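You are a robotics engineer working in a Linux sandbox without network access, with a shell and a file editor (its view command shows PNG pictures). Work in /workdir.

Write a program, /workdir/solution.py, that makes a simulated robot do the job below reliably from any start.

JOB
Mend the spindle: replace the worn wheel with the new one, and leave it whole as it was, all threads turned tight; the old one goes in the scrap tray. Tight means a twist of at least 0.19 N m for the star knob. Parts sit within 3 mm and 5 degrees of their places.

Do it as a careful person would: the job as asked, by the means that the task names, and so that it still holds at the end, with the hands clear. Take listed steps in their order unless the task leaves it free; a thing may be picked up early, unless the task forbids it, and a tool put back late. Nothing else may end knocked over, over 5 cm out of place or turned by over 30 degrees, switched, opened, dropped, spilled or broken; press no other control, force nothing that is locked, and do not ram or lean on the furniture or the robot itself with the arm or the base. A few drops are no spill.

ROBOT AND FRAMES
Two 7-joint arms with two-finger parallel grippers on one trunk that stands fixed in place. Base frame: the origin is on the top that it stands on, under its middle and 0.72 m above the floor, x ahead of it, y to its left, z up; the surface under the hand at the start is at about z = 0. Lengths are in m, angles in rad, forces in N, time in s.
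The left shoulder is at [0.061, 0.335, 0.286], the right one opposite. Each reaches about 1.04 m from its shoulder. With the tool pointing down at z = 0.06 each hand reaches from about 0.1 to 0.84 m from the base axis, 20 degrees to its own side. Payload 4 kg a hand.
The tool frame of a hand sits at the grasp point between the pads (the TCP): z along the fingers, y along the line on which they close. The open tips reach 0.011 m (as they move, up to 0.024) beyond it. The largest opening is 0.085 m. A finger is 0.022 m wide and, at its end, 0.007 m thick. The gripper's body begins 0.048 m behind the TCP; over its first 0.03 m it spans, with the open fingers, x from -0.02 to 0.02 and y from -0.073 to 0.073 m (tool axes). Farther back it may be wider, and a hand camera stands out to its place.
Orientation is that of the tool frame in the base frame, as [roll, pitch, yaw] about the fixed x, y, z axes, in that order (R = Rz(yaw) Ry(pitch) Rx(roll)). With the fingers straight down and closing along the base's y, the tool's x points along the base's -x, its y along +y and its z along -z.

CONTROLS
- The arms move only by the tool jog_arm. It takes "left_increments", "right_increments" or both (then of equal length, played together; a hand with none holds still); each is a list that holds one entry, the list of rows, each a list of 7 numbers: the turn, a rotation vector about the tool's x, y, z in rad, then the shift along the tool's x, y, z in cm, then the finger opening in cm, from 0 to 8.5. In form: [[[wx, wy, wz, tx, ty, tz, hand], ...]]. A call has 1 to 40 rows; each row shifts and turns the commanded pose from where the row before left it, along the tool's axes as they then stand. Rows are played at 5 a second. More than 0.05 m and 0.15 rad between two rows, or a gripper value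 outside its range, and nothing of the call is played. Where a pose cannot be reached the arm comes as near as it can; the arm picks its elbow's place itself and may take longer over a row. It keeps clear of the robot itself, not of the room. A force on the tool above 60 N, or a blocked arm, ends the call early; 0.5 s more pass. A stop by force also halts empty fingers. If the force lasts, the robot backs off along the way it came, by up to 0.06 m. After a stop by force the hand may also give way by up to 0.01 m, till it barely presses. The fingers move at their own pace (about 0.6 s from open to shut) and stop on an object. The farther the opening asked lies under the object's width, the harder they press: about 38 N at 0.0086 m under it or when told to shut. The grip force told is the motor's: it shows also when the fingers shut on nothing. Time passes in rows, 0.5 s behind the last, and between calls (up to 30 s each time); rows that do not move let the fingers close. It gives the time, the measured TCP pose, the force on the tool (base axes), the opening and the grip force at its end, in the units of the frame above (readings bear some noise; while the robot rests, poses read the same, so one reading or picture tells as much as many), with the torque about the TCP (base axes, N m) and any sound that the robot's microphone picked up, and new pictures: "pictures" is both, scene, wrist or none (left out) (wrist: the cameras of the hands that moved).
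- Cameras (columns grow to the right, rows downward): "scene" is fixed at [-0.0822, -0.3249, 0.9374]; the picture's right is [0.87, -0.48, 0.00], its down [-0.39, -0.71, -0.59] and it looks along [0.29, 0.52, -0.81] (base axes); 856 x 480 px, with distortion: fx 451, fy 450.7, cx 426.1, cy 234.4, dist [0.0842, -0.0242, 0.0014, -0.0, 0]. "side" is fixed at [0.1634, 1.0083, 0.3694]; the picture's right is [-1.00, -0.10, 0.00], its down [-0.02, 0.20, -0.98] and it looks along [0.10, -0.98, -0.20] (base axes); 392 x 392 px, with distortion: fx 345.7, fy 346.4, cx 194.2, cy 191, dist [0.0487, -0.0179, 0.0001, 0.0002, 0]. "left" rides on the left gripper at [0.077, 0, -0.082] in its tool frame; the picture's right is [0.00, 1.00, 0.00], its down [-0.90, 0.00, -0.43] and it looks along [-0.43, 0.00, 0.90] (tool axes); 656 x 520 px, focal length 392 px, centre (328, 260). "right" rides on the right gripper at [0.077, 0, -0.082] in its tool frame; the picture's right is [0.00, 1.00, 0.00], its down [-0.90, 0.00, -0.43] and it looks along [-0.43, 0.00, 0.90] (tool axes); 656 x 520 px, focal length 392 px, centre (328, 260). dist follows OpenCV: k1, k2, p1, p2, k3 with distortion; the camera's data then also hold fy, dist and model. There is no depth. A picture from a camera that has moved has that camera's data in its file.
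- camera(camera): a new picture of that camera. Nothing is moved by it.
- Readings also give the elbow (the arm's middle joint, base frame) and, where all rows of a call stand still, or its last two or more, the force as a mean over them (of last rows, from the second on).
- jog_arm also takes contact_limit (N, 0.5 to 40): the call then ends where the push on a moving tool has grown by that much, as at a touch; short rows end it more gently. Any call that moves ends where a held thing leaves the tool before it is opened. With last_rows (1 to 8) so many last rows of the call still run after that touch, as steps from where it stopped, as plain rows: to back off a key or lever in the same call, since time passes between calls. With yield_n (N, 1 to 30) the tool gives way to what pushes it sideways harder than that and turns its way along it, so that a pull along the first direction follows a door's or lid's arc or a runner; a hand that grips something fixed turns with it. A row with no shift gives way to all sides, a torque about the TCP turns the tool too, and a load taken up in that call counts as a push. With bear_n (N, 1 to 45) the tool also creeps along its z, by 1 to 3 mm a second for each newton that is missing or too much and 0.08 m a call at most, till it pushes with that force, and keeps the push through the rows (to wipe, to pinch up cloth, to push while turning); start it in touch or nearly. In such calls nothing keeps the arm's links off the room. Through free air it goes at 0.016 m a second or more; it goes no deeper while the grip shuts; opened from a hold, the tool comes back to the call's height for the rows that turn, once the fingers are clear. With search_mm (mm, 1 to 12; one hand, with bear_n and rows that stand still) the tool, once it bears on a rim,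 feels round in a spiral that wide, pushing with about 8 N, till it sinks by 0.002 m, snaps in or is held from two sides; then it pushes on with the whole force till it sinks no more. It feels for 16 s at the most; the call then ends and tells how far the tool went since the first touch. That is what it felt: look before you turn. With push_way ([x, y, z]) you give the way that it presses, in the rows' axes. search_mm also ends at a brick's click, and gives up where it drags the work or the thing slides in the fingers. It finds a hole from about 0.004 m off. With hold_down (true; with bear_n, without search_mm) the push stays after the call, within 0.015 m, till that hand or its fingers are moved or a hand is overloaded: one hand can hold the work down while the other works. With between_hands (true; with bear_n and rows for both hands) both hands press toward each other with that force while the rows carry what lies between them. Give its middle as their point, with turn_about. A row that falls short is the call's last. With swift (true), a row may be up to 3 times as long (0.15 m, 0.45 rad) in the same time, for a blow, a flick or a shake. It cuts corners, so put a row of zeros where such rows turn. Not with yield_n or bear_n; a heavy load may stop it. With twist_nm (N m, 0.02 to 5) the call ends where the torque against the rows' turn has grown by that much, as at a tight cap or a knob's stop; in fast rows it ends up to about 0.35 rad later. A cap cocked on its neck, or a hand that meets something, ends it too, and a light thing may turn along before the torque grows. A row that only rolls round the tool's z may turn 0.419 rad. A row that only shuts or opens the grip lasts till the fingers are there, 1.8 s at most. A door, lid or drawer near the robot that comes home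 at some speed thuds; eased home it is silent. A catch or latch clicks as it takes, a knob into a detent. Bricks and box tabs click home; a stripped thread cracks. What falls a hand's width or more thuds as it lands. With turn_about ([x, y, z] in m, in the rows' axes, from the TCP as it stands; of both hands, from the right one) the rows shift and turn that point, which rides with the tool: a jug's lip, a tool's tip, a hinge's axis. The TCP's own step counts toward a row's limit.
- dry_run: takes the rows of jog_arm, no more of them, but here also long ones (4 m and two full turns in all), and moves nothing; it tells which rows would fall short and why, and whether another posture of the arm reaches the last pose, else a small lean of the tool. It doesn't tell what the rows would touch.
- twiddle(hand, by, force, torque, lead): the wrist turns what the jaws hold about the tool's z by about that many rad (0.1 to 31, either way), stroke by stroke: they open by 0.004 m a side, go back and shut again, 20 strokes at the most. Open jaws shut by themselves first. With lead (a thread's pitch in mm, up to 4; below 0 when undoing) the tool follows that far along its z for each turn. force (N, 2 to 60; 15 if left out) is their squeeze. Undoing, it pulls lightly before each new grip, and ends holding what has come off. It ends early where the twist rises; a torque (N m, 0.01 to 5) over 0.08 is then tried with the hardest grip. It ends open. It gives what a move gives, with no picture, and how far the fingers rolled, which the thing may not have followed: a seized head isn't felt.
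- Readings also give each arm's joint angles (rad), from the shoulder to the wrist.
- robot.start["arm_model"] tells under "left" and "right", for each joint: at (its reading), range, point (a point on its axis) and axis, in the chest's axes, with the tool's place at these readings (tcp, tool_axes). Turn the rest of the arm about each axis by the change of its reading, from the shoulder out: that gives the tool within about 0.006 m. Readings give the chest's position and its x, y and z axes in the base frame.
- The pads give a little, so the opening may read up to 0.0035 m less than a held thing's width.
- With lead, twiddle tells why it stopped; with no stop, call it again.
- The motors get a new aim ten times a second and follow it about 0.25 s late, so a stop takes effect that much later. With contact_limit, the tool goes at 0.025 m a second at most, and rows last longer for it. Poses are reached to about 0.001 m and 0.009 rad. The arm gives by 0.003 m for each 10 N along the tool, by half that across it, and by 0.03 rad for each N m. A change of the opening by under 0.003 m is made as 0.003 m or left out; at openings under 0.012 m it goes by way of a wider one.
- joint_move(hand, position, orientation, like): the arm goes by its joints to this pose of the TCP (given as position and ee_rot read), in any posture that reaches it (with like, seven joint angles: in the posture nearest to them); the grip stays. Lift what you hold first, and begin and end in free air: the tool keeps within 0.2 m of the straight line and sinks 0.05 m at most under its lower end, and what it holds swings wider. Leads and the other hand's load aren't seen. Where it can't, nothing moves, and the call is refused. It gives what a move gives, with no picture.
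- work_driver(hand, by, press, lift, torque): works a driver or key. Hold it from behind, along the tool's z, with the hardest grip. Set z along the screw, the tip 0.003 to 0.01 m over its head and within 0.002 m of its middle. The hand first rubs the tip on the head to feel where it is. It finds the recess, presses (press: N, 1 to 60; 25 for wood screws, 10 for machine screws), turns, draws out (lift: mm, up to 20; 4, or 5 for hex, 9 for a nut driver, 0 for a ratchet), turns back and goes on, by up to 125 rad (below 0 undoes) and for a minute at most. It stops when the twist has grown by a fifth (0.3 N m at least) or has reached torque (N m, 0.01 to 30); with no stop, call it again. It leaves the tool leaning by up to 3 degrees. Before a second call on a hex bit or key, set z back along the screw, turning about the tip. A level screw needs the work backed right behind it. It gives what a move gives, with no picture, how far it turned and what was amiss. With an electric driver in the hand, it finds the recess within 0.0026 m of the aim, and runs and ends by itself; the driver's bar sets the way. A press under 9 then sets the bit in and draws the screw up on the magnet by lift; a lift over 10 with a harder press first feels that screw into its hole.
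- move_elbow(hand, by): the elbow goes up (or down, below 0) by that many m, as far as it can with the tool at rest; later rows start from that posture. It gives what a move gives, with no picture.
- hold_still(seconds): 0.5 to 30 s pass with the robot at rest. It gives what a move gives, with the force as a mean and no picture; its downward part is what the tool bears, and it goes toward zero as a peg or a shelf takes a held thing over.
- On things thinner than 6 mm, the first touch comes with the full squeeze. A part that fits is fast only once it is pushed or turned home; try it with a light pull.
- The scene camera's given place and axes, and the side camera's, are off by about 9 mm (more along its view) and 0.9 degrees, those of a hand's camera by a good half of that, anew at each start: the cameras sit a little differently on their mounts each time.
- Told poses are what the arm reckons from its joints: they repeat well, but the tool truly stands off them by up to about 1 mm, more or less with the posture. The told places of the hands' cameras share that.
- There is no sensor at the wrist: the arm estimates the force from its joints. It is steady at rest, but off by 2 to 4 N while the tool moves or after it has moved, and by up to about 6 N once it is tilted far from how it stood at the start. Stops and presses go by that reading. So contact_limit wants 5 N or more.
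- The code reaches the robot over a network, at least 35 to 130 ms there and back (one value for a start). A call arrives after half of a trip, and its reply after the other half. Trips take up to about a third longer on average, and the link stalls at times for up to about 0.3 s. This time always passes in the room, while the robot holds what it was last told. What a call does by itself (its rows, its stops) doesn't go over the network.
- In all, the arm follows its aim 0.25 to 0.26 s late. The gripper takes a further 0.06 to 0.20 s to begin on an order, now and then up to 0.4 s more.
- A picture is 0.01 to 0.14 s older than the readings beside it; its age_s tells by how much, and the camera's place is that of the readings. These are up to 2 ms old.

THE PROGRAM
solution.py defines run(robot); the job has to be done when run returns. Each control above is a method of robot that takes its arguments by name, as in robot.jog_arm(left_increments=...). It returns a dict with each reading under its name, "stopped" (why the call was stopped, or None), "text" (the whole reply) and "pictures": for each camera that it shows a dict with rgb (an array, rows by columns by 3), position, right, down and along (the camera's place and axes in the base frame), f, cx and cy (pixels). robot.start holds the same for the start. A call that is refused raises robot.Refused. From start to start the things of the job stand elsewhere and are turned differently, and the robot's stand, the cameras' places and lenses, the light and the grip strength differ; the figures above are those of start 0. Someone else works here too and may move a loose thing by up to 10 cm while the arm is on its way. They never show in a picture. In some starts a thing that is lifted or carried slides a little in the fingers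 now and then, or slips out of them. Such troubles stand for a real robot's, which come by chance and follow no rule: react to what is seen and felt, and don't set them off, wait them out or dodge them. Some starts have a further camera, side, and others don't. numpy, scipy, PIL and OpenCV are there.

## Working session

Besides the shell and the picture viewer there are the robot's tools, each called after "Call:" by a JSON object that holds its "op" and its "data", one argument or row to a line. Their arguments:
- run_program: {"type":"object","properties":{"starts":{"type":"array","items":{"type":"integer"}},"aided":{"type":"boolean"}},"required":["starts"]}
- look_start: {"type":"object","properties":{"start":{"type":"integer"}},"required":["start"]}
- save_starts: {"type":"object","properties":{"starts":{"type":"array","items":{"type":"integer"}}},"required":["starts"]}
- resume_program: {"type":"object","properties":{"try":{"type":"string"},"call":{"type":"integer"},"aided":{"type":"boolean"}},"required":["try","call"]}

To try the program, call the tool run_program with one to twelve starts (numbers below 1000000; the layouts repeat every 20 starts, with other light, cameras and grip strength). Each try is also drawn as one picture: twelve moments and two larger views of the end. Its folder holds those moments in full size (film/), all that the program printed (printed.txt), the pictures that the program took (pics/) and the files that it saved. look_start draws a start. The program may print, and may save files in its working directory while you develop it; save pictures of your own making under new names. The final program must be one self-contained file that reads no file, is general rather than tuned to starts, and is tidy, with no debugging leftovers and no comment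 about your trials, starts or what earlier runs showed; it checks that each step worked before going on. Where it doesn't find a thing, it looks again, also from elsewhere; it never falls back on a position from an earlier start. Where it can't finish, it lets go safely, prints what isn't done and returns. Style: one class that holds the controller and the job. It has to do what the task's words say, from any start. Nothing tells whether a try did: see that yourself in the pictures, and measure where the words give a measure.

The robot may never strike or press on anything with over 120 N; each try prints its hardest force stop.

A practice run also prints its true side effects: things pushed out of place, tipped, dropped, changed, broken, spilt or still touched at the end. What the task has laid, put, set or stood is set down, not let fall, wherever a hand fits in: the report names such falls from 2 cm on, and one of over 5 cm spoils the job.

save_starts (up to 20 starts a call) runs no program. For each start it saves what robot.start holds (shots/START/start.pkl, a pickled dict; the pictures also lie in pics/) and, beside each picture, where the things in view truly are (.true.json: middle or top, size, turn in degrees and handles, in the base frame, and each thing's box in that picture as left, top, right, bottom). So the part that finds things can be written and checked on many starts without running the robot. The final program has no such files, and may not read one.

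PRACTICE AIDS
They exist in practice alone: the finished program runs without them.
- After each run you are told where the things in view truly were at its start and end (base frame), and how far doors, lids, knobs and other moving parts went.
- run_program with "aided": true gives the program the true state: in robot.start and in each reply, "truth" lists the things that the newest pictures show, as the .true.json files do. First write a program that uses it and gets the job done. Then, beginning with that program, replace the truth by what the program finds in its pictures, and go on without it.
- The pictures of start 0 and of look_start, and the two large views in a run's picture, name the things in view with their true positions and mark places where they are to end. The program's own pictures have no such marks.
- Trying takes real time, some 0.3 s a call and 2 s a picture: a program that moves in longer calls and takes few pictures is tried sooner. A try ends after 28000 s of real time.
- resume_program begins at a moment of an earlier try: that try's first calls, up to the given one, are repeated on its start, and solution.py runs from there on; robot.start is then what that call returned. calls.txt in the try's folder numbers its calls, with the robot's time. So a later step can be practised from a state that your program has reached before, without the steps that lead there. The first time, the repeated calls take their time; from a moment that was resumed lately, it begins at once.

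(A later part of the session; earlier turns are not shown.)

View /workdir/m_scene0.png

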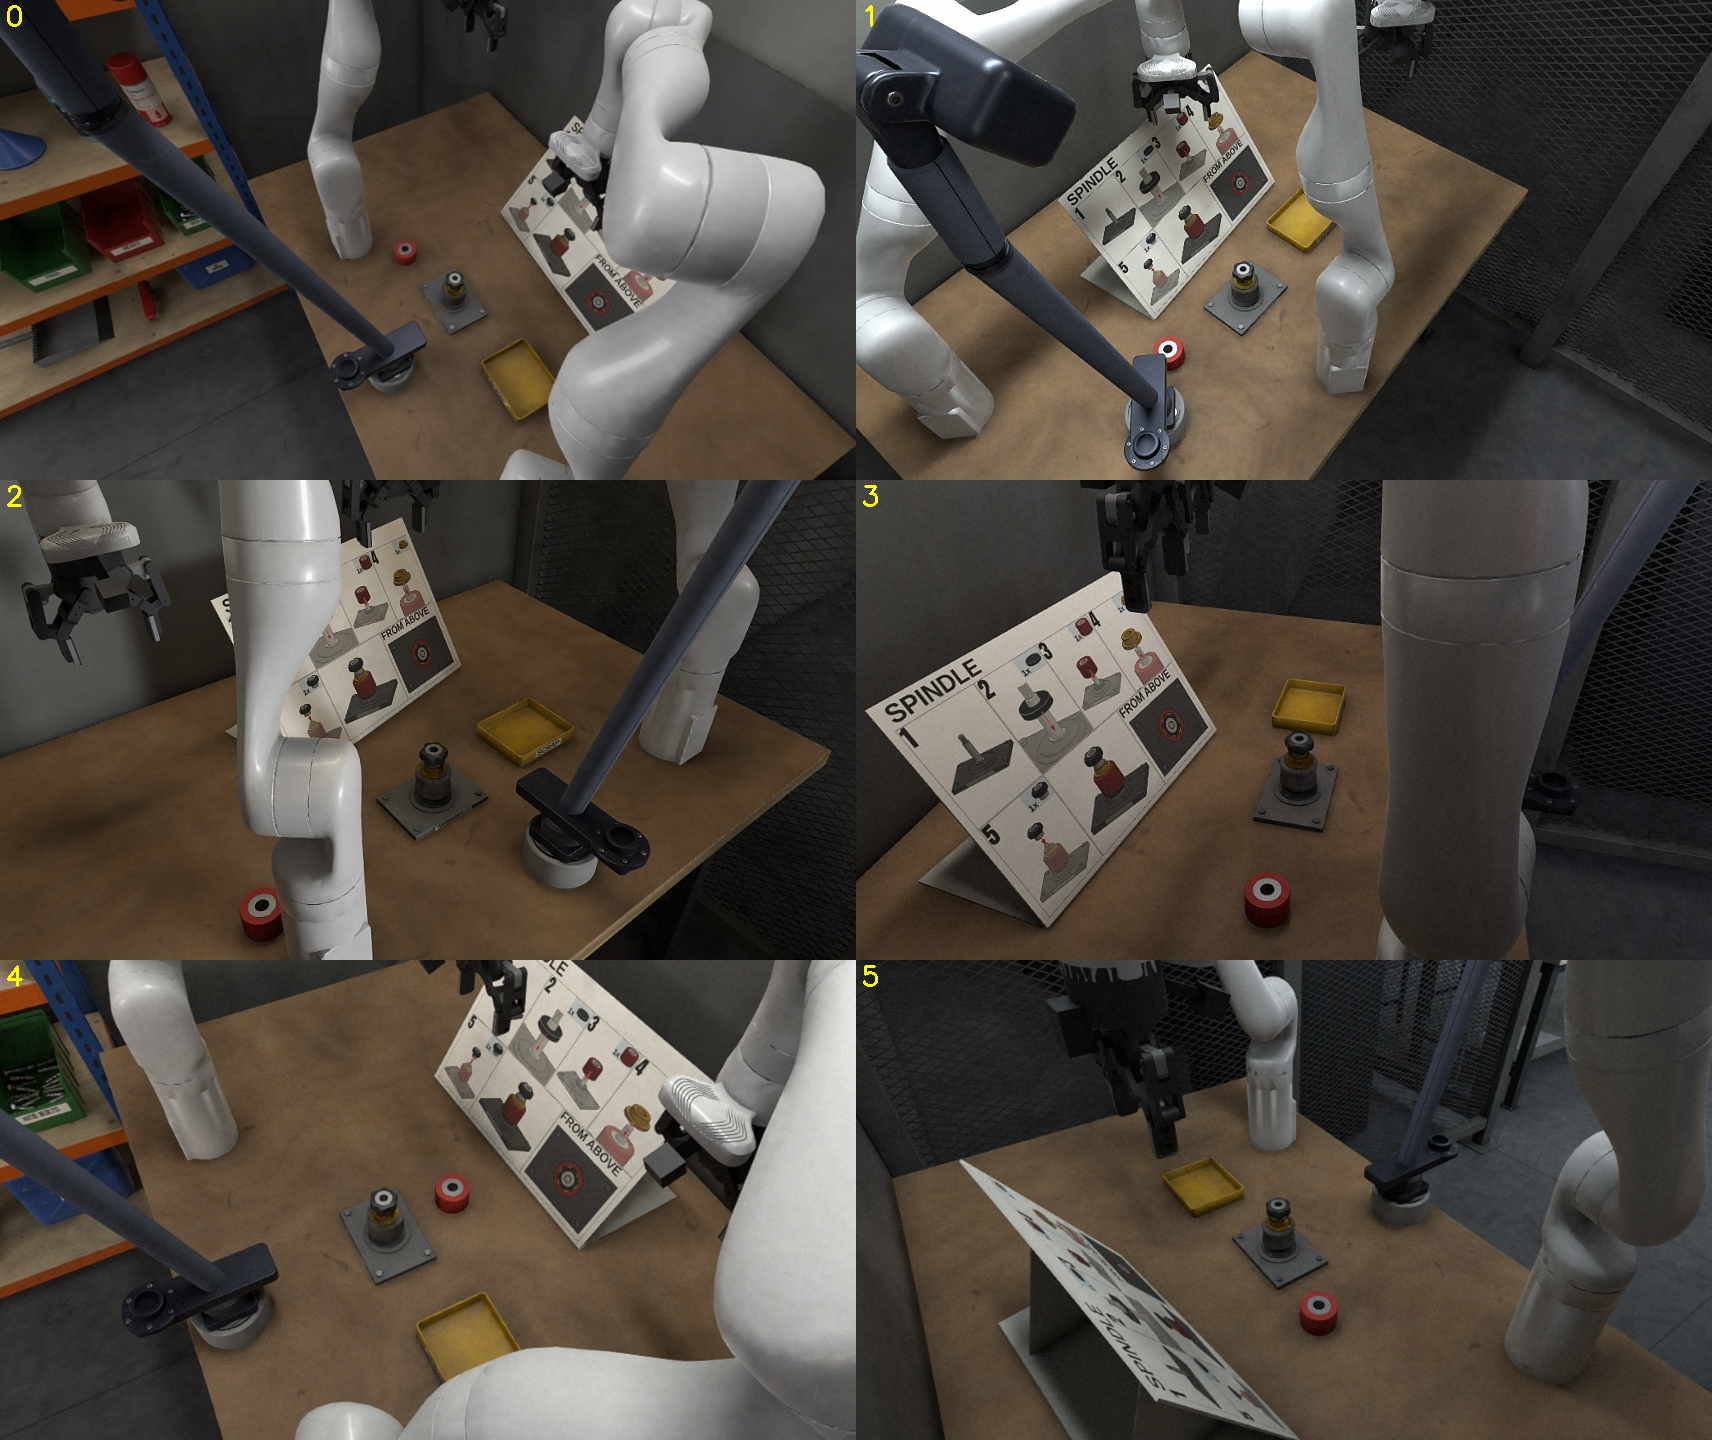

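View /workdir/m_scene1.png

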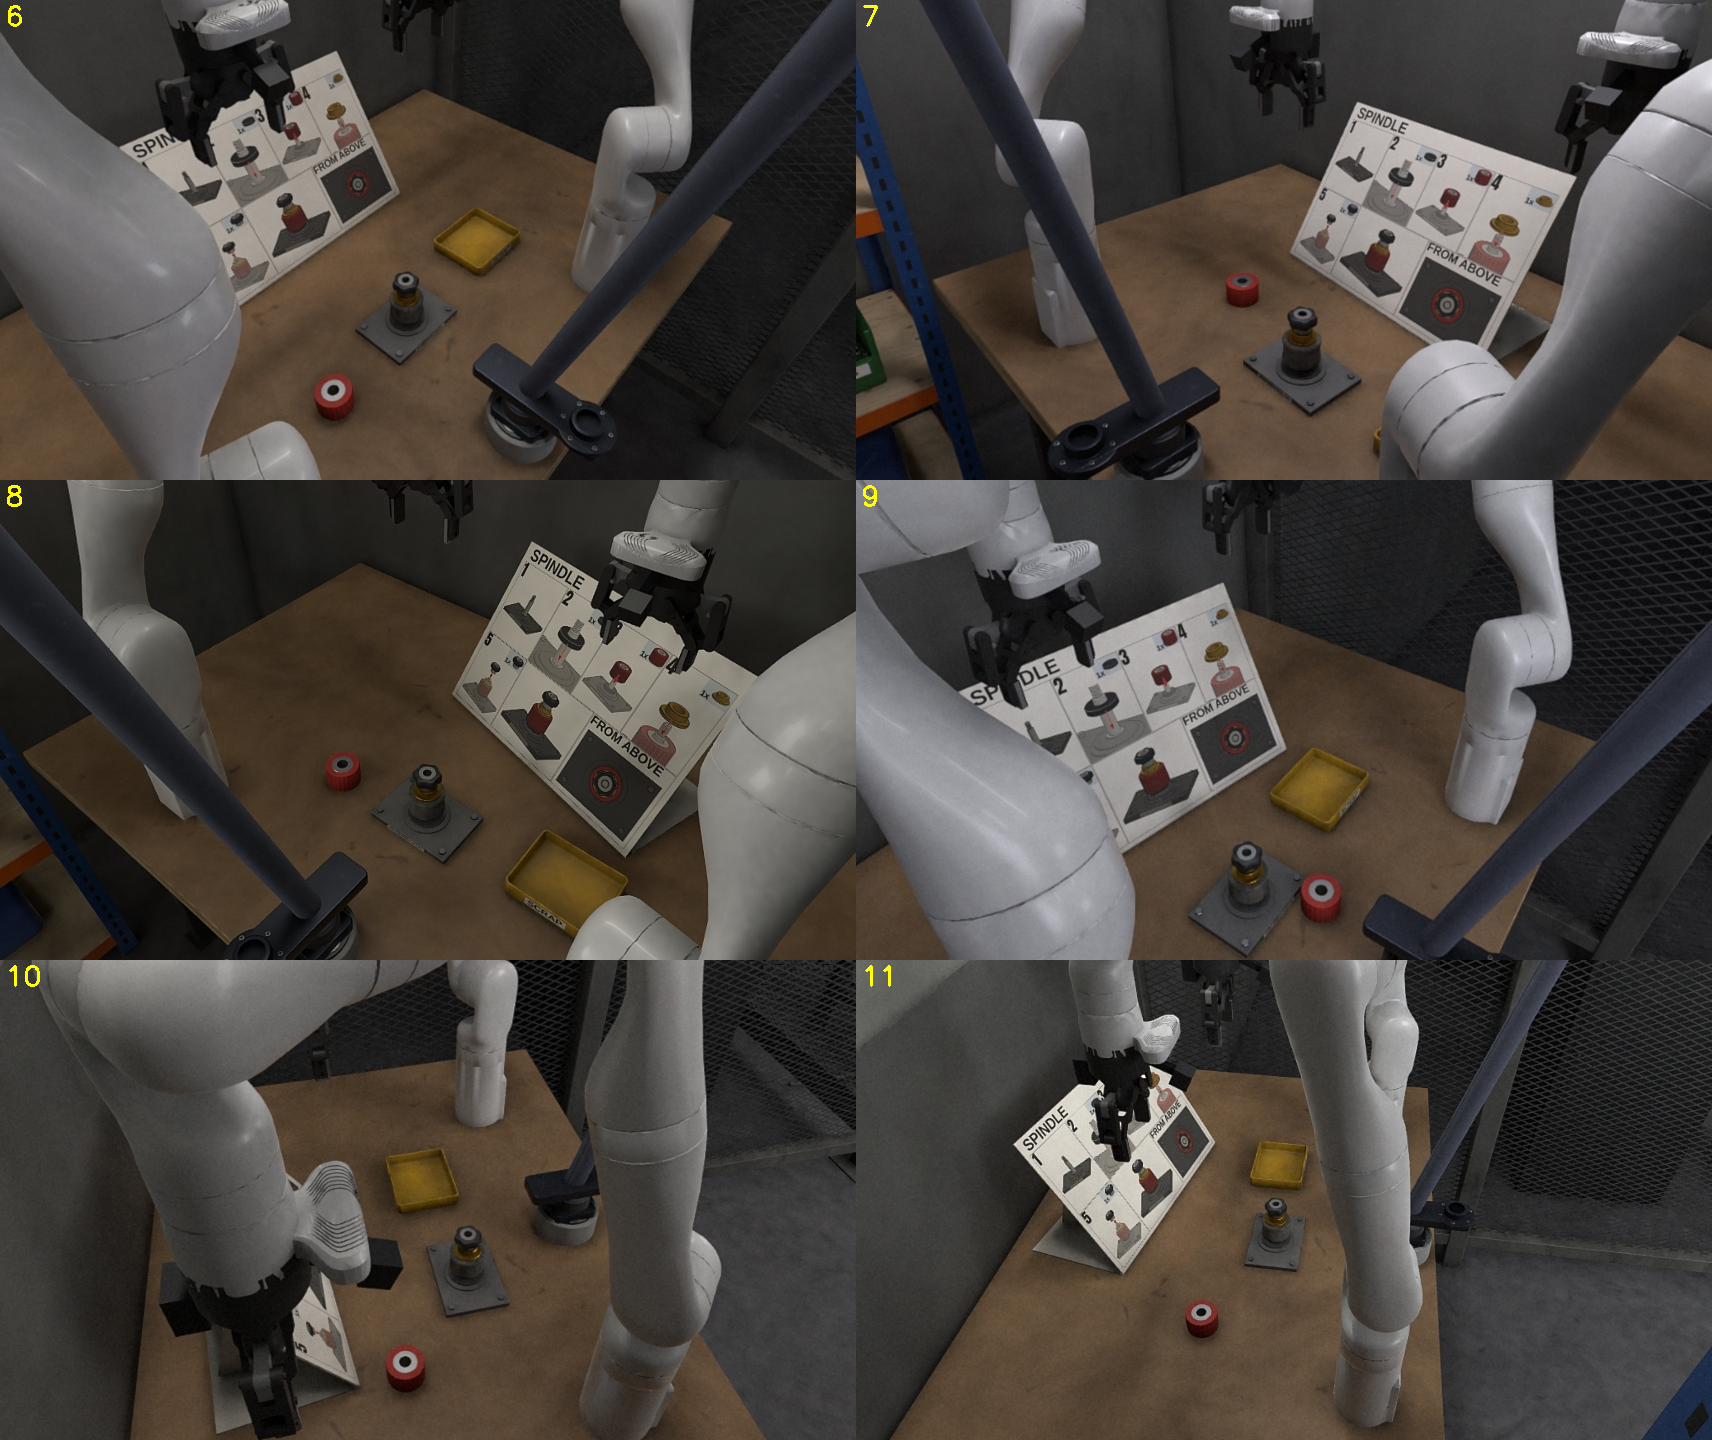

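View /workdir/m_scene2.png

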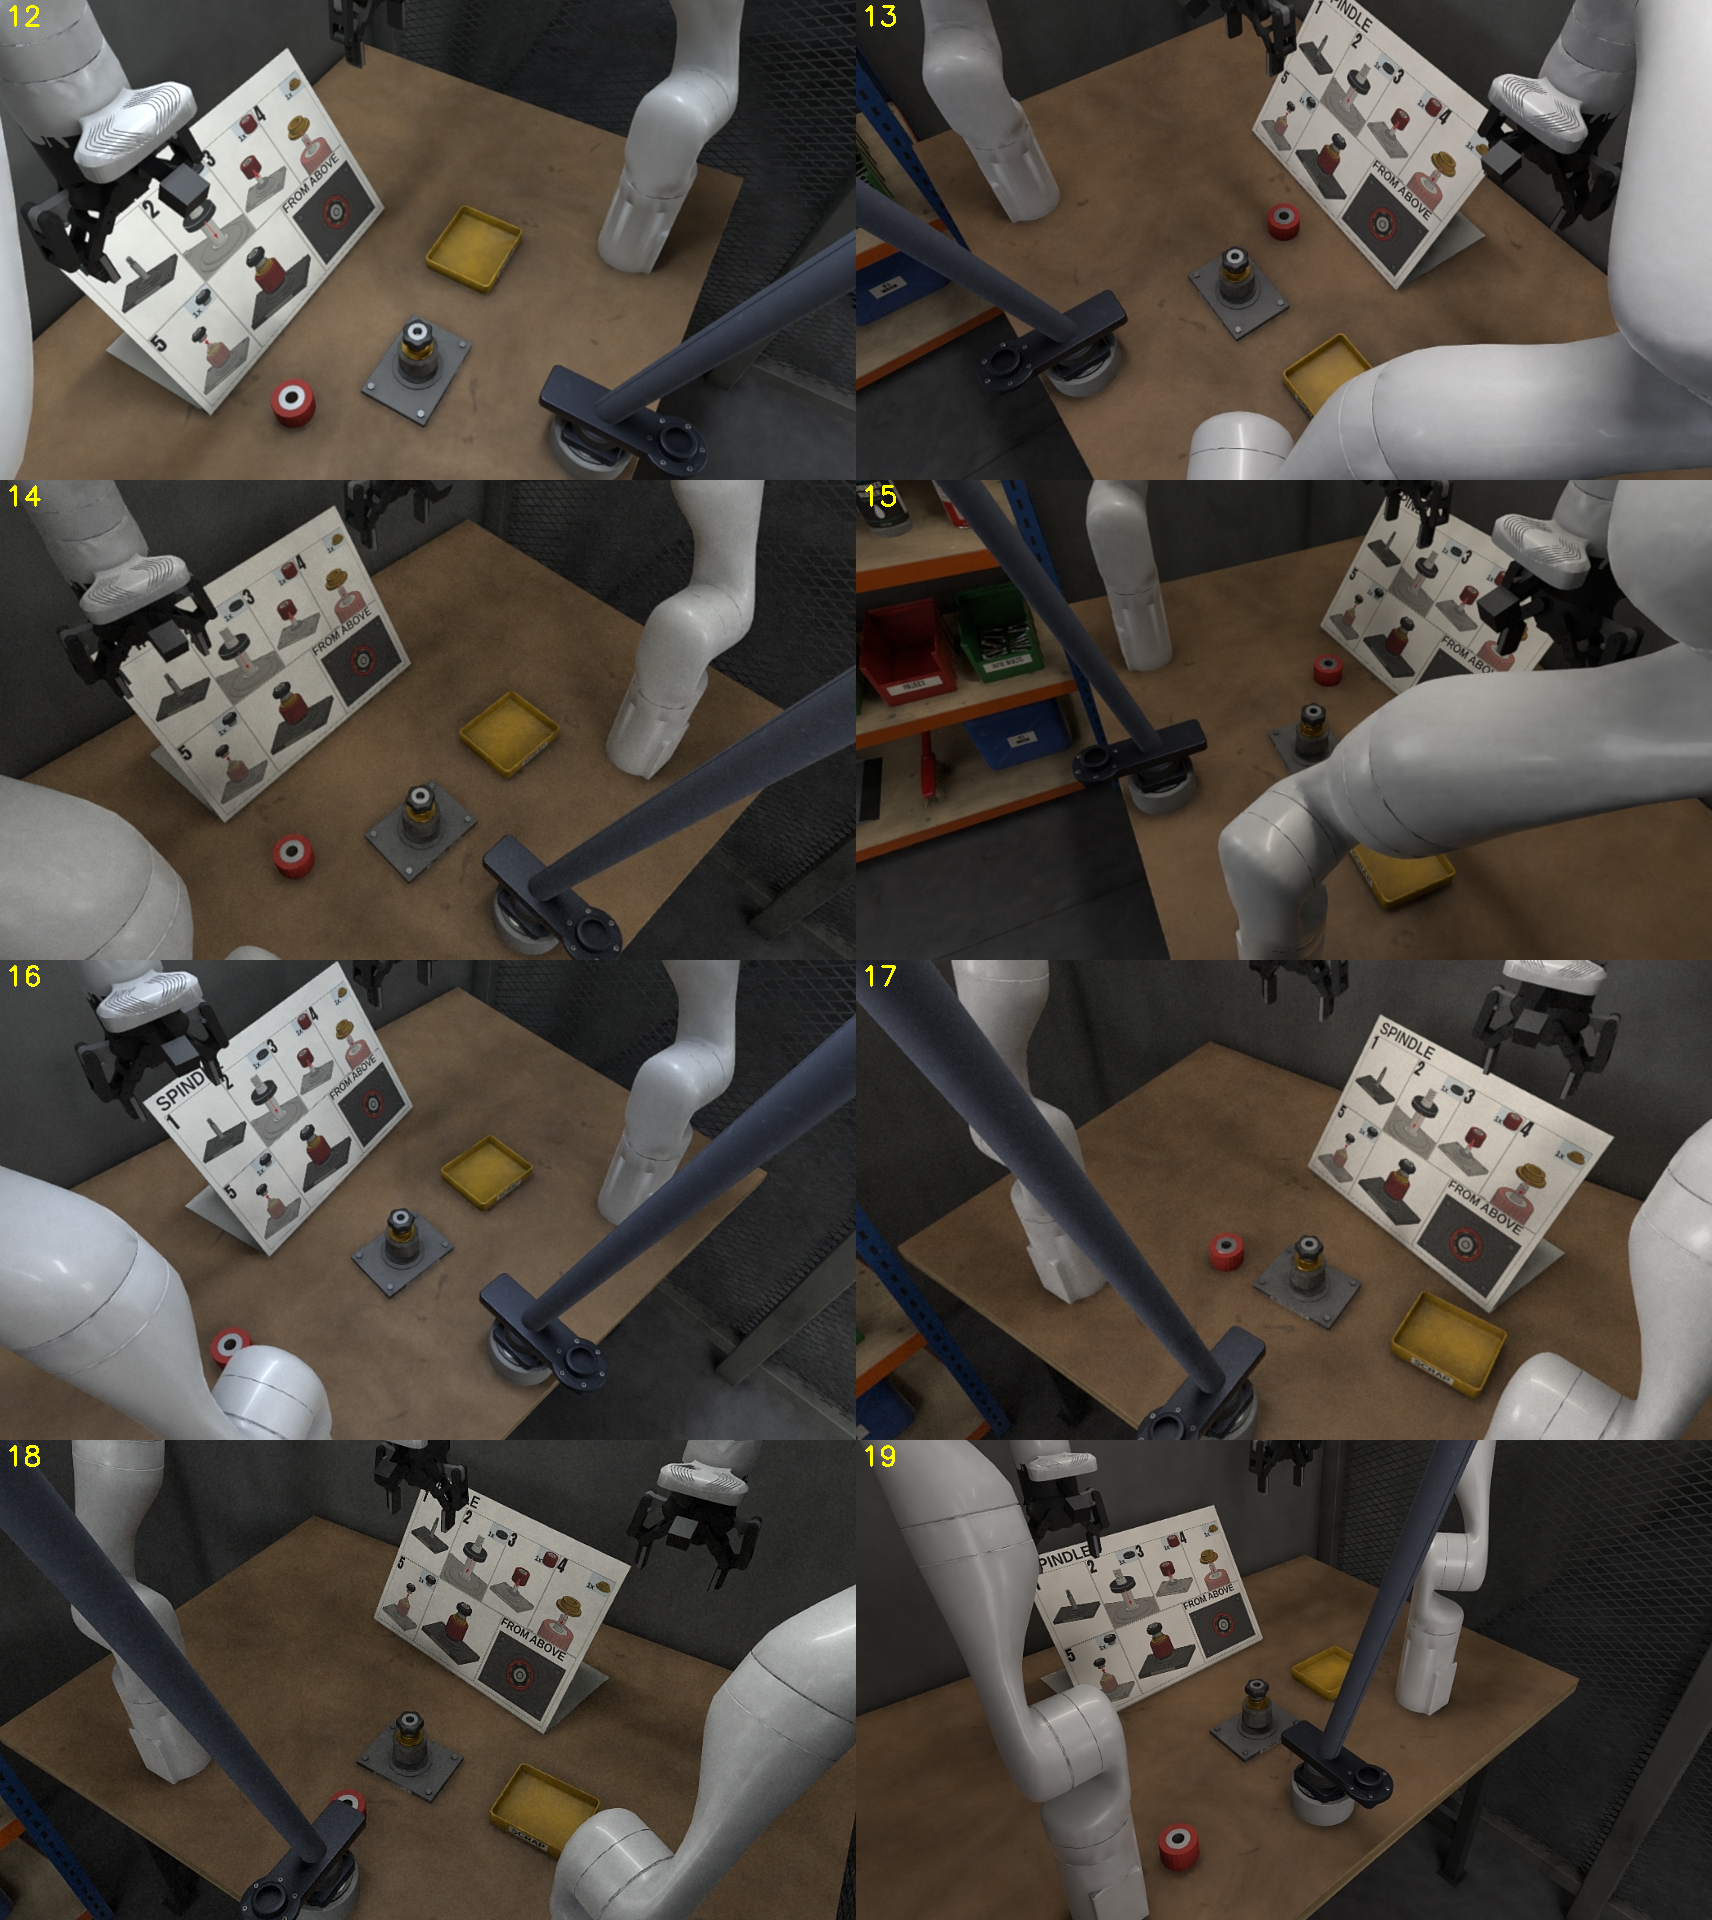

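```bash
cd /workdir; mkdir -p dev; cat > dev/lib0.py <<'E'
import numpy as np, pickle, cv2
from scipy.spatial.transform import Rotation as Rot
np.set_printoptions(precision=4,suppress=True,linewidth=160)
def down(yaw=0.0,tilt=0.0):
    # tool z down; camera side (tool +x) toward base -x turned by yaw; tilt>0 leans fingers toward camera's opposite
    R0=np.array([[-1,0,0],[0,1,0],[0,0,-1.0]])
    return Rot.from_euler('z',yaw).as_matrix()@R0@Rot.from_euler('y',tilt).as_matrix()
class B:
    def __init__(s,robot):
        s.r=robot; s.last=robot.start; s.n=0
        s.grip={h:min(8.5,robot.start[h+'_grip_width']*100) for h in('left','right')}
    def pose(s,h):
        return np.array(s.last[h+'_position'],float),Rot.from_euler('xyz',s.last[h+'_ee_rot']).as_matrix()
    def rows(s,h,p,R,g=None,step=0.045,rstep=0.14,frm=None):
        p0,R0=frm or s.pose(h)
        g=s.grip[h] if g is None else g
        rv=Rot.from_matrix(R0.T@R).as_rotvec()
        n=max(1,int(np.ceil(max(np.linalg.norm(p-p0)/step,np.linalg.norm(rv)/rstep))))
        out=[];Rk=R0
        for k in range(n):
            out.append([*(rv/n),*(Rk.T@(np.array(p)-p0)/n*100),g]); Rk=Rk@Rot.from_rotvec(rv/n).as_matrix()
        return [[float(x) for x in r] for r in out]
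    def jog(s,h,rows,**k):
        k.setdefault('pictures','none')
        s.last=s.r.jog_arm(**{h+'_increments':[rows]},**k); s.grip[h]=rows[-1][6]
        s.show(h); return s.last
    def show(s,h):
        l=s.last
        print(f"t={l['time_s']:.1f} {h} p={l[h+'_position']} rot={l[h+'_ee_rot']} F={l[h+'_contact_force']} T={l[h+'_torque']} w={l[h+'_grip_width']} gf={l[h+'_grasp_force']} q={l[h+'_joint angles']} stop={l['stopped']}")
        extra=[x for x in l['text'].split('\n') if not x.startswith(('left_','right_','time_s','chest'))]
        if extra: print('   TEXT:',extra)
    def go(s,h,p,R,g=None,step=0.045,**k):
        return s.jog(h,s.rows(h,np.array(p,float),R,g,step),**k)
    def snap(s,c,name):
        r=s.r.camera(camera=c); pic=r['pictures'][c]
        pickle.dump({'pic':pic,'truth':r.get('truth'),'read':{k:v for k,v in s.last.items() if k not in('pictures',)}},open(name+'.pkl','wb'))
        return r
    def truth(s,name,r=None):
        for t in (r or s.r.start)['truth']:
            if t['name']==name and 'centre' in t: return np.array(t['centre'])
E
cat > dev/e1.py <<'E'
def run(robot):
    b=B(robot)
    print(robot.start['truth'])
    print([m for m in dir(robot) if not m.startswith('__')])
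    S=b.truth('star knob'); S[2]=0
    h='right'
    b.go(h,S+[0,0,0.3],down())
    r=b.snap(h,'a1'); print(r.keys()); print(r['text'])
    b.go(h,S+[0,0,0.19],down()); b.snap(h,'a2')
    b.go(h,S+[0,0,0.135],down()); b.snap(h,'a3'); b.snap('scene','s3'); b.snap('side','d3')
    b.go(h,S+[0,0,0.19],down(0.9))
    b.go(h,S+[0,0,0.19]+down(0.9)[:,0]*0.08,down(0.9,-0.3)); b.snap(h,'a4')
    R=down(1.2,-0.7)
    b.go(h,S+[0,0,0.06]-R[:,2]*0.1,R); b.snap(h,'a5'); b.snap('scene','s5'); b.snap('side','d5')
    b.go(h,S+[0,0,0.25],down(0.9))
    r=robot.dry_run(right_increments=[b.rows(h,np.array([0.218,-0.25,0.03]),down(0))])
    print(r)
E
cat dev/lib0.py dev/e1.py > solution.py
```

```text
(no output)
```

Call:
{"op": "run_program", "data": {
  "starts": [0],
  "aided": true
}}

```text
start 0: the program ran to its end; ended at 13 s after 17 calls; force stops 0; side effects: none; picture: runs/002_start0/film.png
truly, at the start (base frame, m): spacer ring middle [0.193, 0.07, 0.024], turned -90.0 degrees; new wheel middle [0.154, 0.23, 0.018], turned 78.0 degrees; clamping flange middle [0.193, 0.07, 0.071], turned -90.0 degrees; star knob middle [0.193, 0.07, 0.091], turned -90.0 degrees; worn wheel middle [0.193, 0.07, 0.046], turned -90.0 degrees; scrap tray top [0.218, -0.15, 0.004], turned -90.0 degrees; leaflet middle [0.515, 0.013, 0.133], turned -94.0 degrees; scrap tray middle [0.218, -0.15, 0.013], turned -90.0 degrees
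truly, at the end (base frame, m): spacer ring middle [0.193, 0.07, 0.024], turned -90.0 degrees; new wheel middle [0.154, 0.23, 0.018], turned 78.0 degrees; clamping flange middle [0.193, 0.07, 0.071], turned -90.0 degrees; star knob middle [0.193, 0.07, 0.091], turned -90.0 degrees; worn wheel middle [0.193, 0.07, 0.046], turned -90.0 degrees; scrap tray top [0.218, -0.15, 0.004], turned -90.0 degrees; scrap tray middle [0.218, -0.15, 0.013], turned -90.0 degrees; leaflet middle [0.515, 0.013, 0.133], turned -94.0 degrees
, -0.8, 1.8] T=[0.22, 0.16, 0.03] w=0.0852 gf=0.1 q=[1.058, 0.122, -0.447, 2.229, 0.4, 0.586, 2.232] stop=None
   TEXT: ["right joints allow a turn about the tool's z of: [5.411, -0.873]"]
t=9.7 right p=[0.1581, 0.0085, 0.1607] rot=[3.126, 0.513, -2.085] F=[-0.1, 1.1, -1.3] T=[0.05, -0.03, -0.04] w=0.0852 gf=0.0 q=[1.374, 0.122, -0.063, 2.503, 1.407, 0.178, 1.407] stop=None
   TEXT: ['right hand out of reach, approached as far as the arm can: row 3 (row 3: joint 4 at its end (1 is at the shoulder); short by 0.012 m and 0.105 rad)', "right joints allow a turn about the tool's z of: [6.283, -1.745]"]
t=13.2 right p=[0.1919, 0.07, 0.2506] rot=[3.138, 0.004, -2.237] F=[0.5, 0.0, 0.1] T=[0.15, 0.22, 0.05] w=0.0852 gf=0.0 q=[0.93, 0.354, -0.435, 1.651, 0.157, 1.166, 2.642] stop=None
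   TEXT: ["right joints allow a turn about the tool's z of: [6.283, -1.396]"]
{'stopped': None, 'text': 'right hand would fall short: row 8, 9 (row 8: joint 4 at its end (1 is at the shoulder); short by 0.042 m and 0.105 rad; no clear posture reaches the last pose from here; it does with the tool turned by [-0.192, 0.192, 0.0] rad about the base axes)', 'right hand would fall short': 'row 8, 9 (row 8: joint 4 at its end (1 is at the shoulder); short by 0.042 m and 0.105 rad; no clear posture reaches the last pose from here; it does with the tool turned by [-0.192, 0.192, 0.0] rad about the base axes)', 'truth': [{'name': 'spacer ring', 'centre': [0.193, 0.07, 0.024], 'size': [0.042, 0.042, 0.008], 'yaw': -90.0, 'tilt': 0, 'foot_top_z': [0.02, 0.028]}, {'name': 'new wheel', 'centre': [0.154, 0.23, 0.018], 'size': [0.054, 0.054, 0.036], 'yaw': 78.0, 'tilt': 0, 'foot_top_z': [0.0, 0.036]}, {'name': 'clamping flange', 'centre': [0.193, 0.07, 0.071], 'size': [0.042, 0.042, 0.013], 'yaw': -90.0, 'tilt': 0, 'foot_top_z': [0.064, 0.077]}, {'name': 'star knob', 'centre': [0.193, 0.07, 0.091], 'size': [0.041, 0.041, 0.026], 'yaw': -90.0, 'tilt': 0, 'foot_top_z': [0.078, 0.104]}, {'name': 'worn wheel', 'centre': [0.193, 0.07, 0.046], 'size': [0.054, 0.054, 0.036], 'yaw': -90.0, 'tilt': 0, 'foot_top_z': [0.028, 0.064]}, {'name': 'scrap tray', 'top': [0.218, -0.15, 0.004], 'size': [0.12, 0.1], 'yaw': -90.0}, {'name': 'scrap tray', 'centre': [0.218, -0.15, 0.013], 'size': [0.13, 0.11, 0.025], 'yaw': -90.0, 'tilt': 0, 'foot_top_z': [0.0, 0.025]}, {'name': 'leaflet', 'centre': [0.515, 0.013, 0.133], 'size': [0.42, 0.193, 0.265], 'yaw': -94.0, 'tilt': 0, 'foot_top_z': [0.0, 0.265]}], 'pictures': {}}
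```

```bash
cd /workdir; ls runs/002_start0 runs/002_start0/*/; cat runs/002_start0/calls.txt; tail -n +2 runs/002_start0/printed.txt | cut -c1-420
```

```text
runs/002_start0:
a1.pkl
a2.pkl
a3.pkl
a4.pkl
a5.pkl
calls.txt
d3.pkl
d5.pkl
film
film.png
pics
printed.txt
s3.pkl
s5.pkl
solution.py

runs/002_start0/film/:
00_0s.png
01_0s.png
02_4s.png
03_4s.png
04_4s.png
05_10s.png
06_10s.png
07_10s.png
08_10s.png
09_10s.png
10_13s.png
11_13s.png

runs/002_start0/pics/:
000_left.json
000_left.png
000_right.json
000_right.png
000_scene.json
000_scene.png
000_side.json
000_side.png
002_right.json
002_right.png
004_right.json
004_right.png
006_right.json
006_right.png
007_scene.json
007_scene.png
008_side.json
008_side.png
011_right.json
011_right.png
014_right.json
014_right.png
015_scene.json
015_scene.png
016_side.json
016_side.png
1 1.9 s jog_arm
2 2.0 s camera
3 3.1 s jog_arm
4 3.2 s camera
5 4.2 s jog_arm
6 4.3 s camera
7 4.4 s camera
8 4.4 s camera
9 6.4 s jog_arm
10 7.6 s jog_arm
11 7.6 s camera
12 9.7 s jog_arm
13 9.8 s camera
14 9.9 s camera
15 10.0 s camera
16 13.2 s jog_arm
17 13.2 s dry_run
['Refused', '_answer', '_n', 'start']
t=1.9 right p=[0.1922, 0.0701, 0.3001] rot=[-3.141, 0.002, -3.141] F=[-1.1, -1.1, 1.3] T=[0.25, 0.03, -0.04] w=0.0852 gf=0.1 q=[1.077, 0.295, -0.234, 1.541, 0.072, 1.314, 1.822] stop=None
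   TEXT: ["right joints allow a turn about the tool's z of: [5.585, -2.094]"]
dict_keys(['stopped', 'text', 'taken', 'truth', 'pictures'])
taken
t=3.1 right p=[0.1931, 0.0699, 0.1893] rot=[-3.14, 0.0, 3.14] F=[-0.8, -0.7, 3.1] T=[0.02, -0.12, -0.1] w=0.0852 gf=0.0 q=[1.1, 0.405, -0.202, 1.765, 0.096, 0.983, 1.801] stop=None
   TEXT: ["right joints allow a turn about the tool's z of: [5.585, -2.269]"]
t=4.2 right p=[0.1929, 0.0704, 0.1357] rot=[-3.142, 0.0, 3.14] F=[-0.3, -0.8, 1.3] T=[0.3, 0.17, 0.07] w=0.0852 gf=0.0 q=[1.107, 0.487, -0.199, 1.843, 0.127, 0.824, 1.772] stop=None
   TEXT: ["right joints allow a turn about the tool's z of: [5.236, -2.269]"]
t=6.4 right p=[0.193, 0.0693, 0.1906] rot=[3.138, 0.002, -2.234] F=[0.4, 1.8, 0.2] T=[-0.24, 0.18, -0.08] w=0.0852 gf=0.0 q=[0.922, 0.431, -0.452, 1.763, 0.216, 0.995, 2.594] stop=None
   TEXT: ["right joints allow a turn about the tool's z of: [6.283, -1.396]"]
t=7.6 right p=[0.143, 0.0075, 0.1901] rot=[3.14, 0.301, -2.246] F=[-0.3, -0.8, 1.8] T=[0.22, 0.16, 0.03] w=0.0852 gf=0.1 q=[1.058, 0.122, -0.447, 2.229, 0.4, 0.586, 2.232] stop=None
   TEXT: ["right joints allow a turn about the tool's z of: [5.411, -0.873]"]
t=9.7 right p=[0.1581, 0.0085, 0.1607] rot=[3.126, 0.513, -2.085] F=[-0.1, 1.1, -1.3] T=[0.05, -0.03, -0.04] w=0.0852 gf=0.0 q=[1.374, 0.122, -0.063, 2.503, 1.407, 0.178, 1.407] stop=None
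   TEXT: ['right hand out of reach, approached as far as the arm can: row 3 (row 3: joint 4 at its end (1 is at the shoulder); short by 0.012 m and 0.105 rad)', "right joints allow a turn about the tool's z of: [6.283, -1.745]"]
t=13.2 right p=[0.1919, 0.07, 0.2506] rot=[3.138, 0.004, -2.237] F=[0.5, 0.0, 0.1] T=[0.15, 0.22, 0.05] w=0.0852 gf=0.0 q=[0.93, 0.354, -0.435, 1.651, 0.157, 1.166, 2.642] stop=None
   TEXT: ["right joints allow a turn about the tool's z of: [6.283, -1.396]"]
{'stopped': None, 'text': 'right hand would fall short: row 8, 9 (row 8: joint 4 at its end (1 is at the shoulder); short by 0.042 m and 0.105 rad; no clear posture reaches the last pose from here; it does with the tool turned by [-0.192, 0.192, 0.0] rad about the base axes)', 'right hand would fall short': 'row 8, 9 (row 8: joint 4 at its end (1 is at the shoulder); short by 0.042 m and 0.105 rad; no clear posture r
```

```bash
cd /workdir; python3 -c "
import cv2,numpy as np
d='runs/002_start0/pics/'
a=[cv2.imread(d+n+'_right.png') for n in ('002','004','006','014')]
g=lambda im:(255*(im/255.)**0.6).astype(np.uint8)
cv2.imwrite('v.png',g(np.vstack([np.hstack(a[:2]),np.hstack(a[2:])])))
cv2.imwrite('v2.png',g(cv2.resize(a[3][150:450,180:480],None,fx=3,fy=3,interpolation=cv2.INTER_CUBIC)))
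"
```

```text
(no output)
```

View /workdir/v.png

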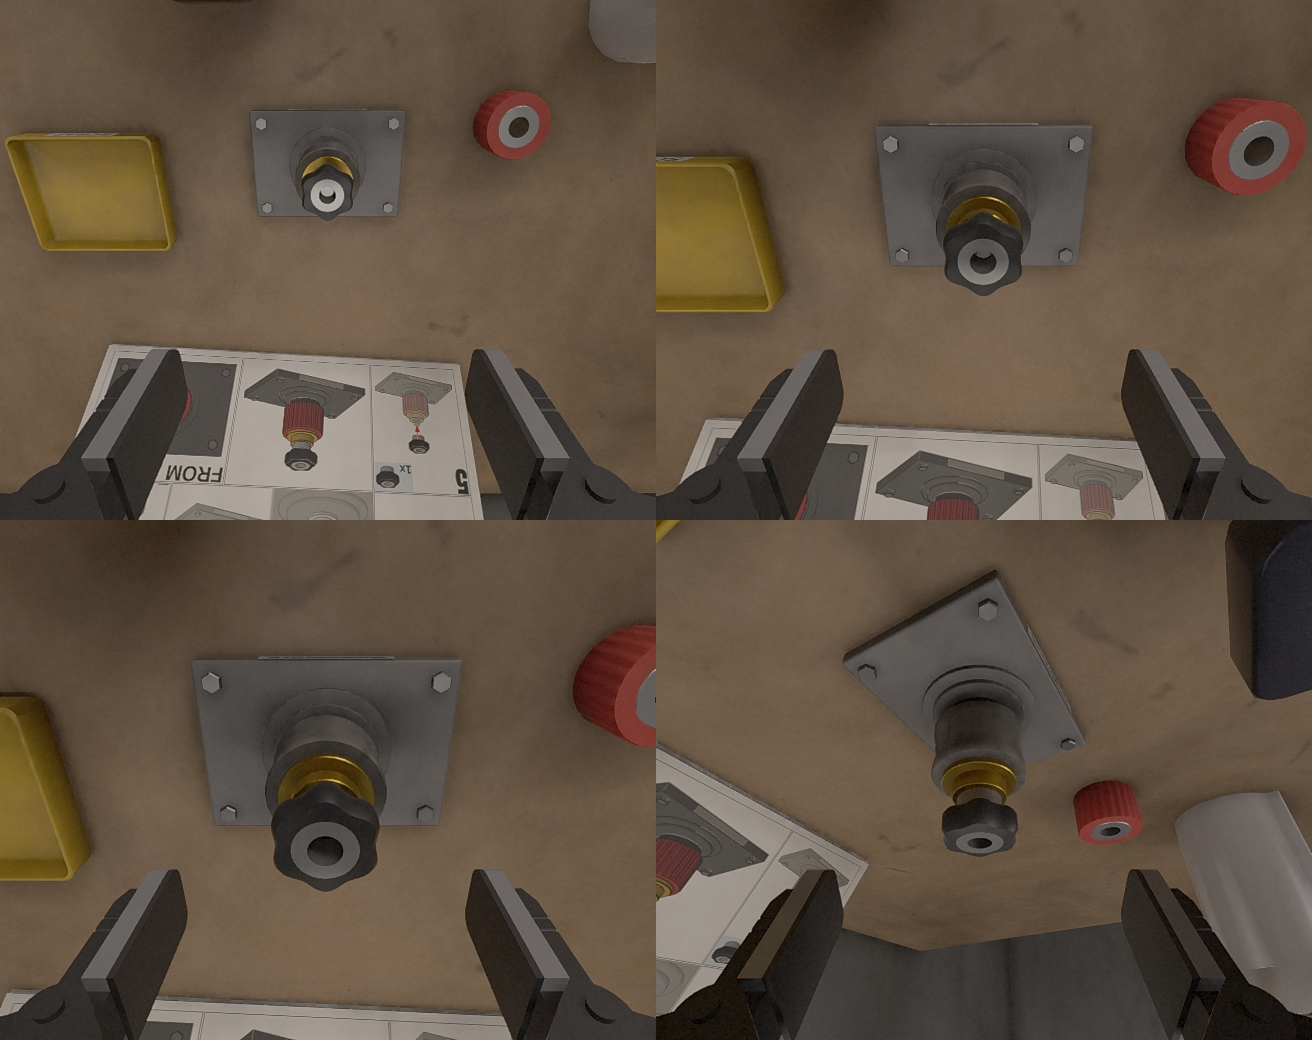

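```bash
cd /workdir; cat >> dev/lib0.py <<'E'
    def tw(s,h,**k):
        s.last=s.r.twiddle(hand=h,**k); print('twiddle',k); s.show(h)
        s.grip[h]=min(8.5,s.last[h+'_grip_width']*100)
        print('   keys',[x for x in s.last if not x.startswith(('left_','right_','chest'))])
        return s.last
    def tr(s,*names,cam='scene'):
        r=s.r.camera(camera=cam)
        for t in r['truth']:
            if t['name'] in names and 'centre' in t: print('   TRUTH',t['name'],t['centre'],'yaw',t['yaw'],'tilt',t['tilt'],t['foot_top_z'])
    def hand(s,h,g,n=1,**k):
        return s.jog(h,[[0,0,0,0,0,0,g]]*n,**k)
E
cat > dev/e2.py <<'E'
def run(robot):
    b=B(robot)
    S=b.truth('star knob'); S[2]=0
    h='right'
    b.go(h,S+[0,0,0.3],down())
    b.go(h,S+[0,0,0.14],down(),g=6.0)
    b.go(h,S+[0,0,0.112],down(),step=0.015)
    b.snap(h,'b0')
    b.hand(h,3.0,2)
    b.snap(h,'b1'); b.tr('star knob')
    for i in range(8):
        r=b.tw(h,by=-6.28,lead=-1.75,force=20,torque=1.0)
        b.tr('star knob','clamping flange',cam=h)
        if b.last[h+'_grasp_force']>3: break
E
cat dev/lib0.py dev/e2.py > solution.py
```

```text
(no output)
```

Call:
{"op": "run_program", "data": {
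  "starts": [0],
  "aided": true
}}

```text
start 0: the program ran to its end; ended at 245 s after 19 calls; force stops 0; side effects: ws knob is still touched; picture: runs/003_start0/film.png
truly, at the start (base frame, m): spacer ring middle [0.193, 0.07, 0.024], turned -90.0 degrees; new wheel middle [0.154, 0.23, 0.018], turned 78.0 degrees; clamping flange middle [0.193, 0.07, 0.071], turned -90.0 degrees; star knob middle [0.193, 0.07, 0.091], turned -90.0 degrees; worn wheel middle [0.193, 0.07, 0.046], turned -90.0 degrees; scrap tray top [0.218, -0.15, 0.004], turned -90.0 degrees; leaflet middle [0.515, 0.013, 0.133], turned -94.0 degrees; scrap tray middle [0.218, -0.15, 0.013], turned -90.0 degrees
truly, at the end (base frame, m): spacer ring middle [0.193, 0.07, 0.024], turned -90.0 degrees; new wheel middle [0.154, 0.23, 0.018], turned 78.0 degrees; clamping flange middle [0.193, 0.07, 0.071], turned -90.0 degrees; star knob middle [0.193, 0.07, 0.106], turned -92.0 degrees; worn wheel middle [0.193, 0.07, 0.046], turned -90.0 degrees; scrap tray top [0.218, -0.15, 0.004], turned -90.0 degrees; scrap tray middle [0.218, -0.15, 0.013], turned -90.0 degrees; leaflet middle [0.515, 0.013, 0.133], turned -94.0 degrees
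, 'strokes: 4']
   keys ['stopped', 'text', 'time_s', 'fingers rolled', 'strokes', 'truth', 'pictures']
   TRUTH clamping flange [0.193, 0.07, 0.071] yaw -90.0 tilt 0 [0.064, 0.077]
   TRUTH star knob [0.193, 0.07, 0.094] yaw -91.0 tilt 0 [0.081, 0.107]
twiddle {'by': -6.28, 'lead': -1.75, 'force': 20, 'torque': 1.0}
t=126.2 right p=[0.193, 0.0703, 0.1177] rot=[-3.12, 0.003, 3.14] F=[0.7, 0.7, 1.5] T=[0.1, 0.27, 0.09] w=0.0607 gf=0.0 q=[0.747, 0.658, -0.77, 1.831, 0.576, 0.915, 1.353] stop=None
   TEXT: ['fingers rolled: -6.283', 'strokes: 4']
   keys ['stopped', 'text', 'time_s', 'fingers rolled', 'strokes', 'truth', 'pictures']
   TRUTH clamping flange [0.193, 0.07, 0.071] yaw -90.0 tilt 0 [0.064, 0.077]
   TRUTH star knob [0.193, 0.07, 0.096] yaw -91.0 tilt 0 [0.083, 0.109]
twiddle {'by': -6.28, 'lead': -1.75, 'force': 20, 'torque': 1.0}
t=167.1 right p=[0.193, 0.0701, 0.1198] rot=[-3.131, 0.006, 3.14] F=[0.7, -0.1, 1.1] T=[0.08, 0.11, 0.11] w=0.0607 gf=0.0 q=[0.735, 0.651, -0.784, 1.84, 0.583, 0.906, 1.346] stop=None
   TEXT: ['fingers rolled: -6.283', 'strokes: 4']
   keys ['stopped', 'text', 'time_s', 'fingers rolled', 'strokes', 'truth', 'pictures']
   TRUTH clamping flange [0.193, 0.07, 0.071] yaw -90.0 tilt 0 [0.064, 0.077]
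   TRUTH star knob [0.193, 0.07, 0.098] yaw -91.0 tilt 0 [0.085, 0.111]
twiddle {'by': -6.28, 'lead': -1.75, 'force': 20, 'torque': 1.0}
t=207.0 right p=[0.1926, 0.0701, 0.1215] rot=[-3.131, 0.007, 3.14] F=[-0.5, 0.4, 2.5] T=[0.03, 0.05, -0.02] w=0.0607 gf=0.1 q=[0.733, 0.649, -0.789, 1.838, 0.586, 0.913, 1.34] stop=None
   TEXT: ['fingers rolled: -6.283', 'strokes: 4']
   keys ['stopped', 'text', 'time_s', 'fingers rolled', 'strokes', 'truth', 'pictures']
   TRUTH clamping flange [0.193, 0.07, 0.071] yaw -90.0 tilt 0 [0.064, 0.077]
   TRUTH star knob [0.193, 0.07, 0.099] yaw -92.0 tilt 0 [0.086, 0.112]
twiddle {'by': -6.28, 'lead': -1.75, 'force': 20, 'torque': 1.0}
t=244.9 right p=[0.1927, 0.0706, 0.129] rot=[-3.124, 0.009, 3.134] F=[-1.7, 1.0, 0.0] T=[-0.1, -0.1, 0.03] w=0.0408 gf=37.8 q=[0.731, 0.642, -0.799, 1.822, 0.574, 0.942, 1.344] stop=it has come off its thread and is still held
   TEXT: ['fingers rolled: -6.283', 'strokes: 4', 'stopped: it has come off its thread and is still held']
   keys ['stopped', 'text', 'time_s', 'fingers rolled', 'strokes', 'truth', 'pictures']
   TRUTH clamping flange [0.193, 0.07, 0.071] yaw -90.0 tilt 0 [0.064, 0.077]
   TRUTH star knob [0.193, 0.07, 0.106] yaw -92.0 tilt 1 [0.093, 0.12]
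```

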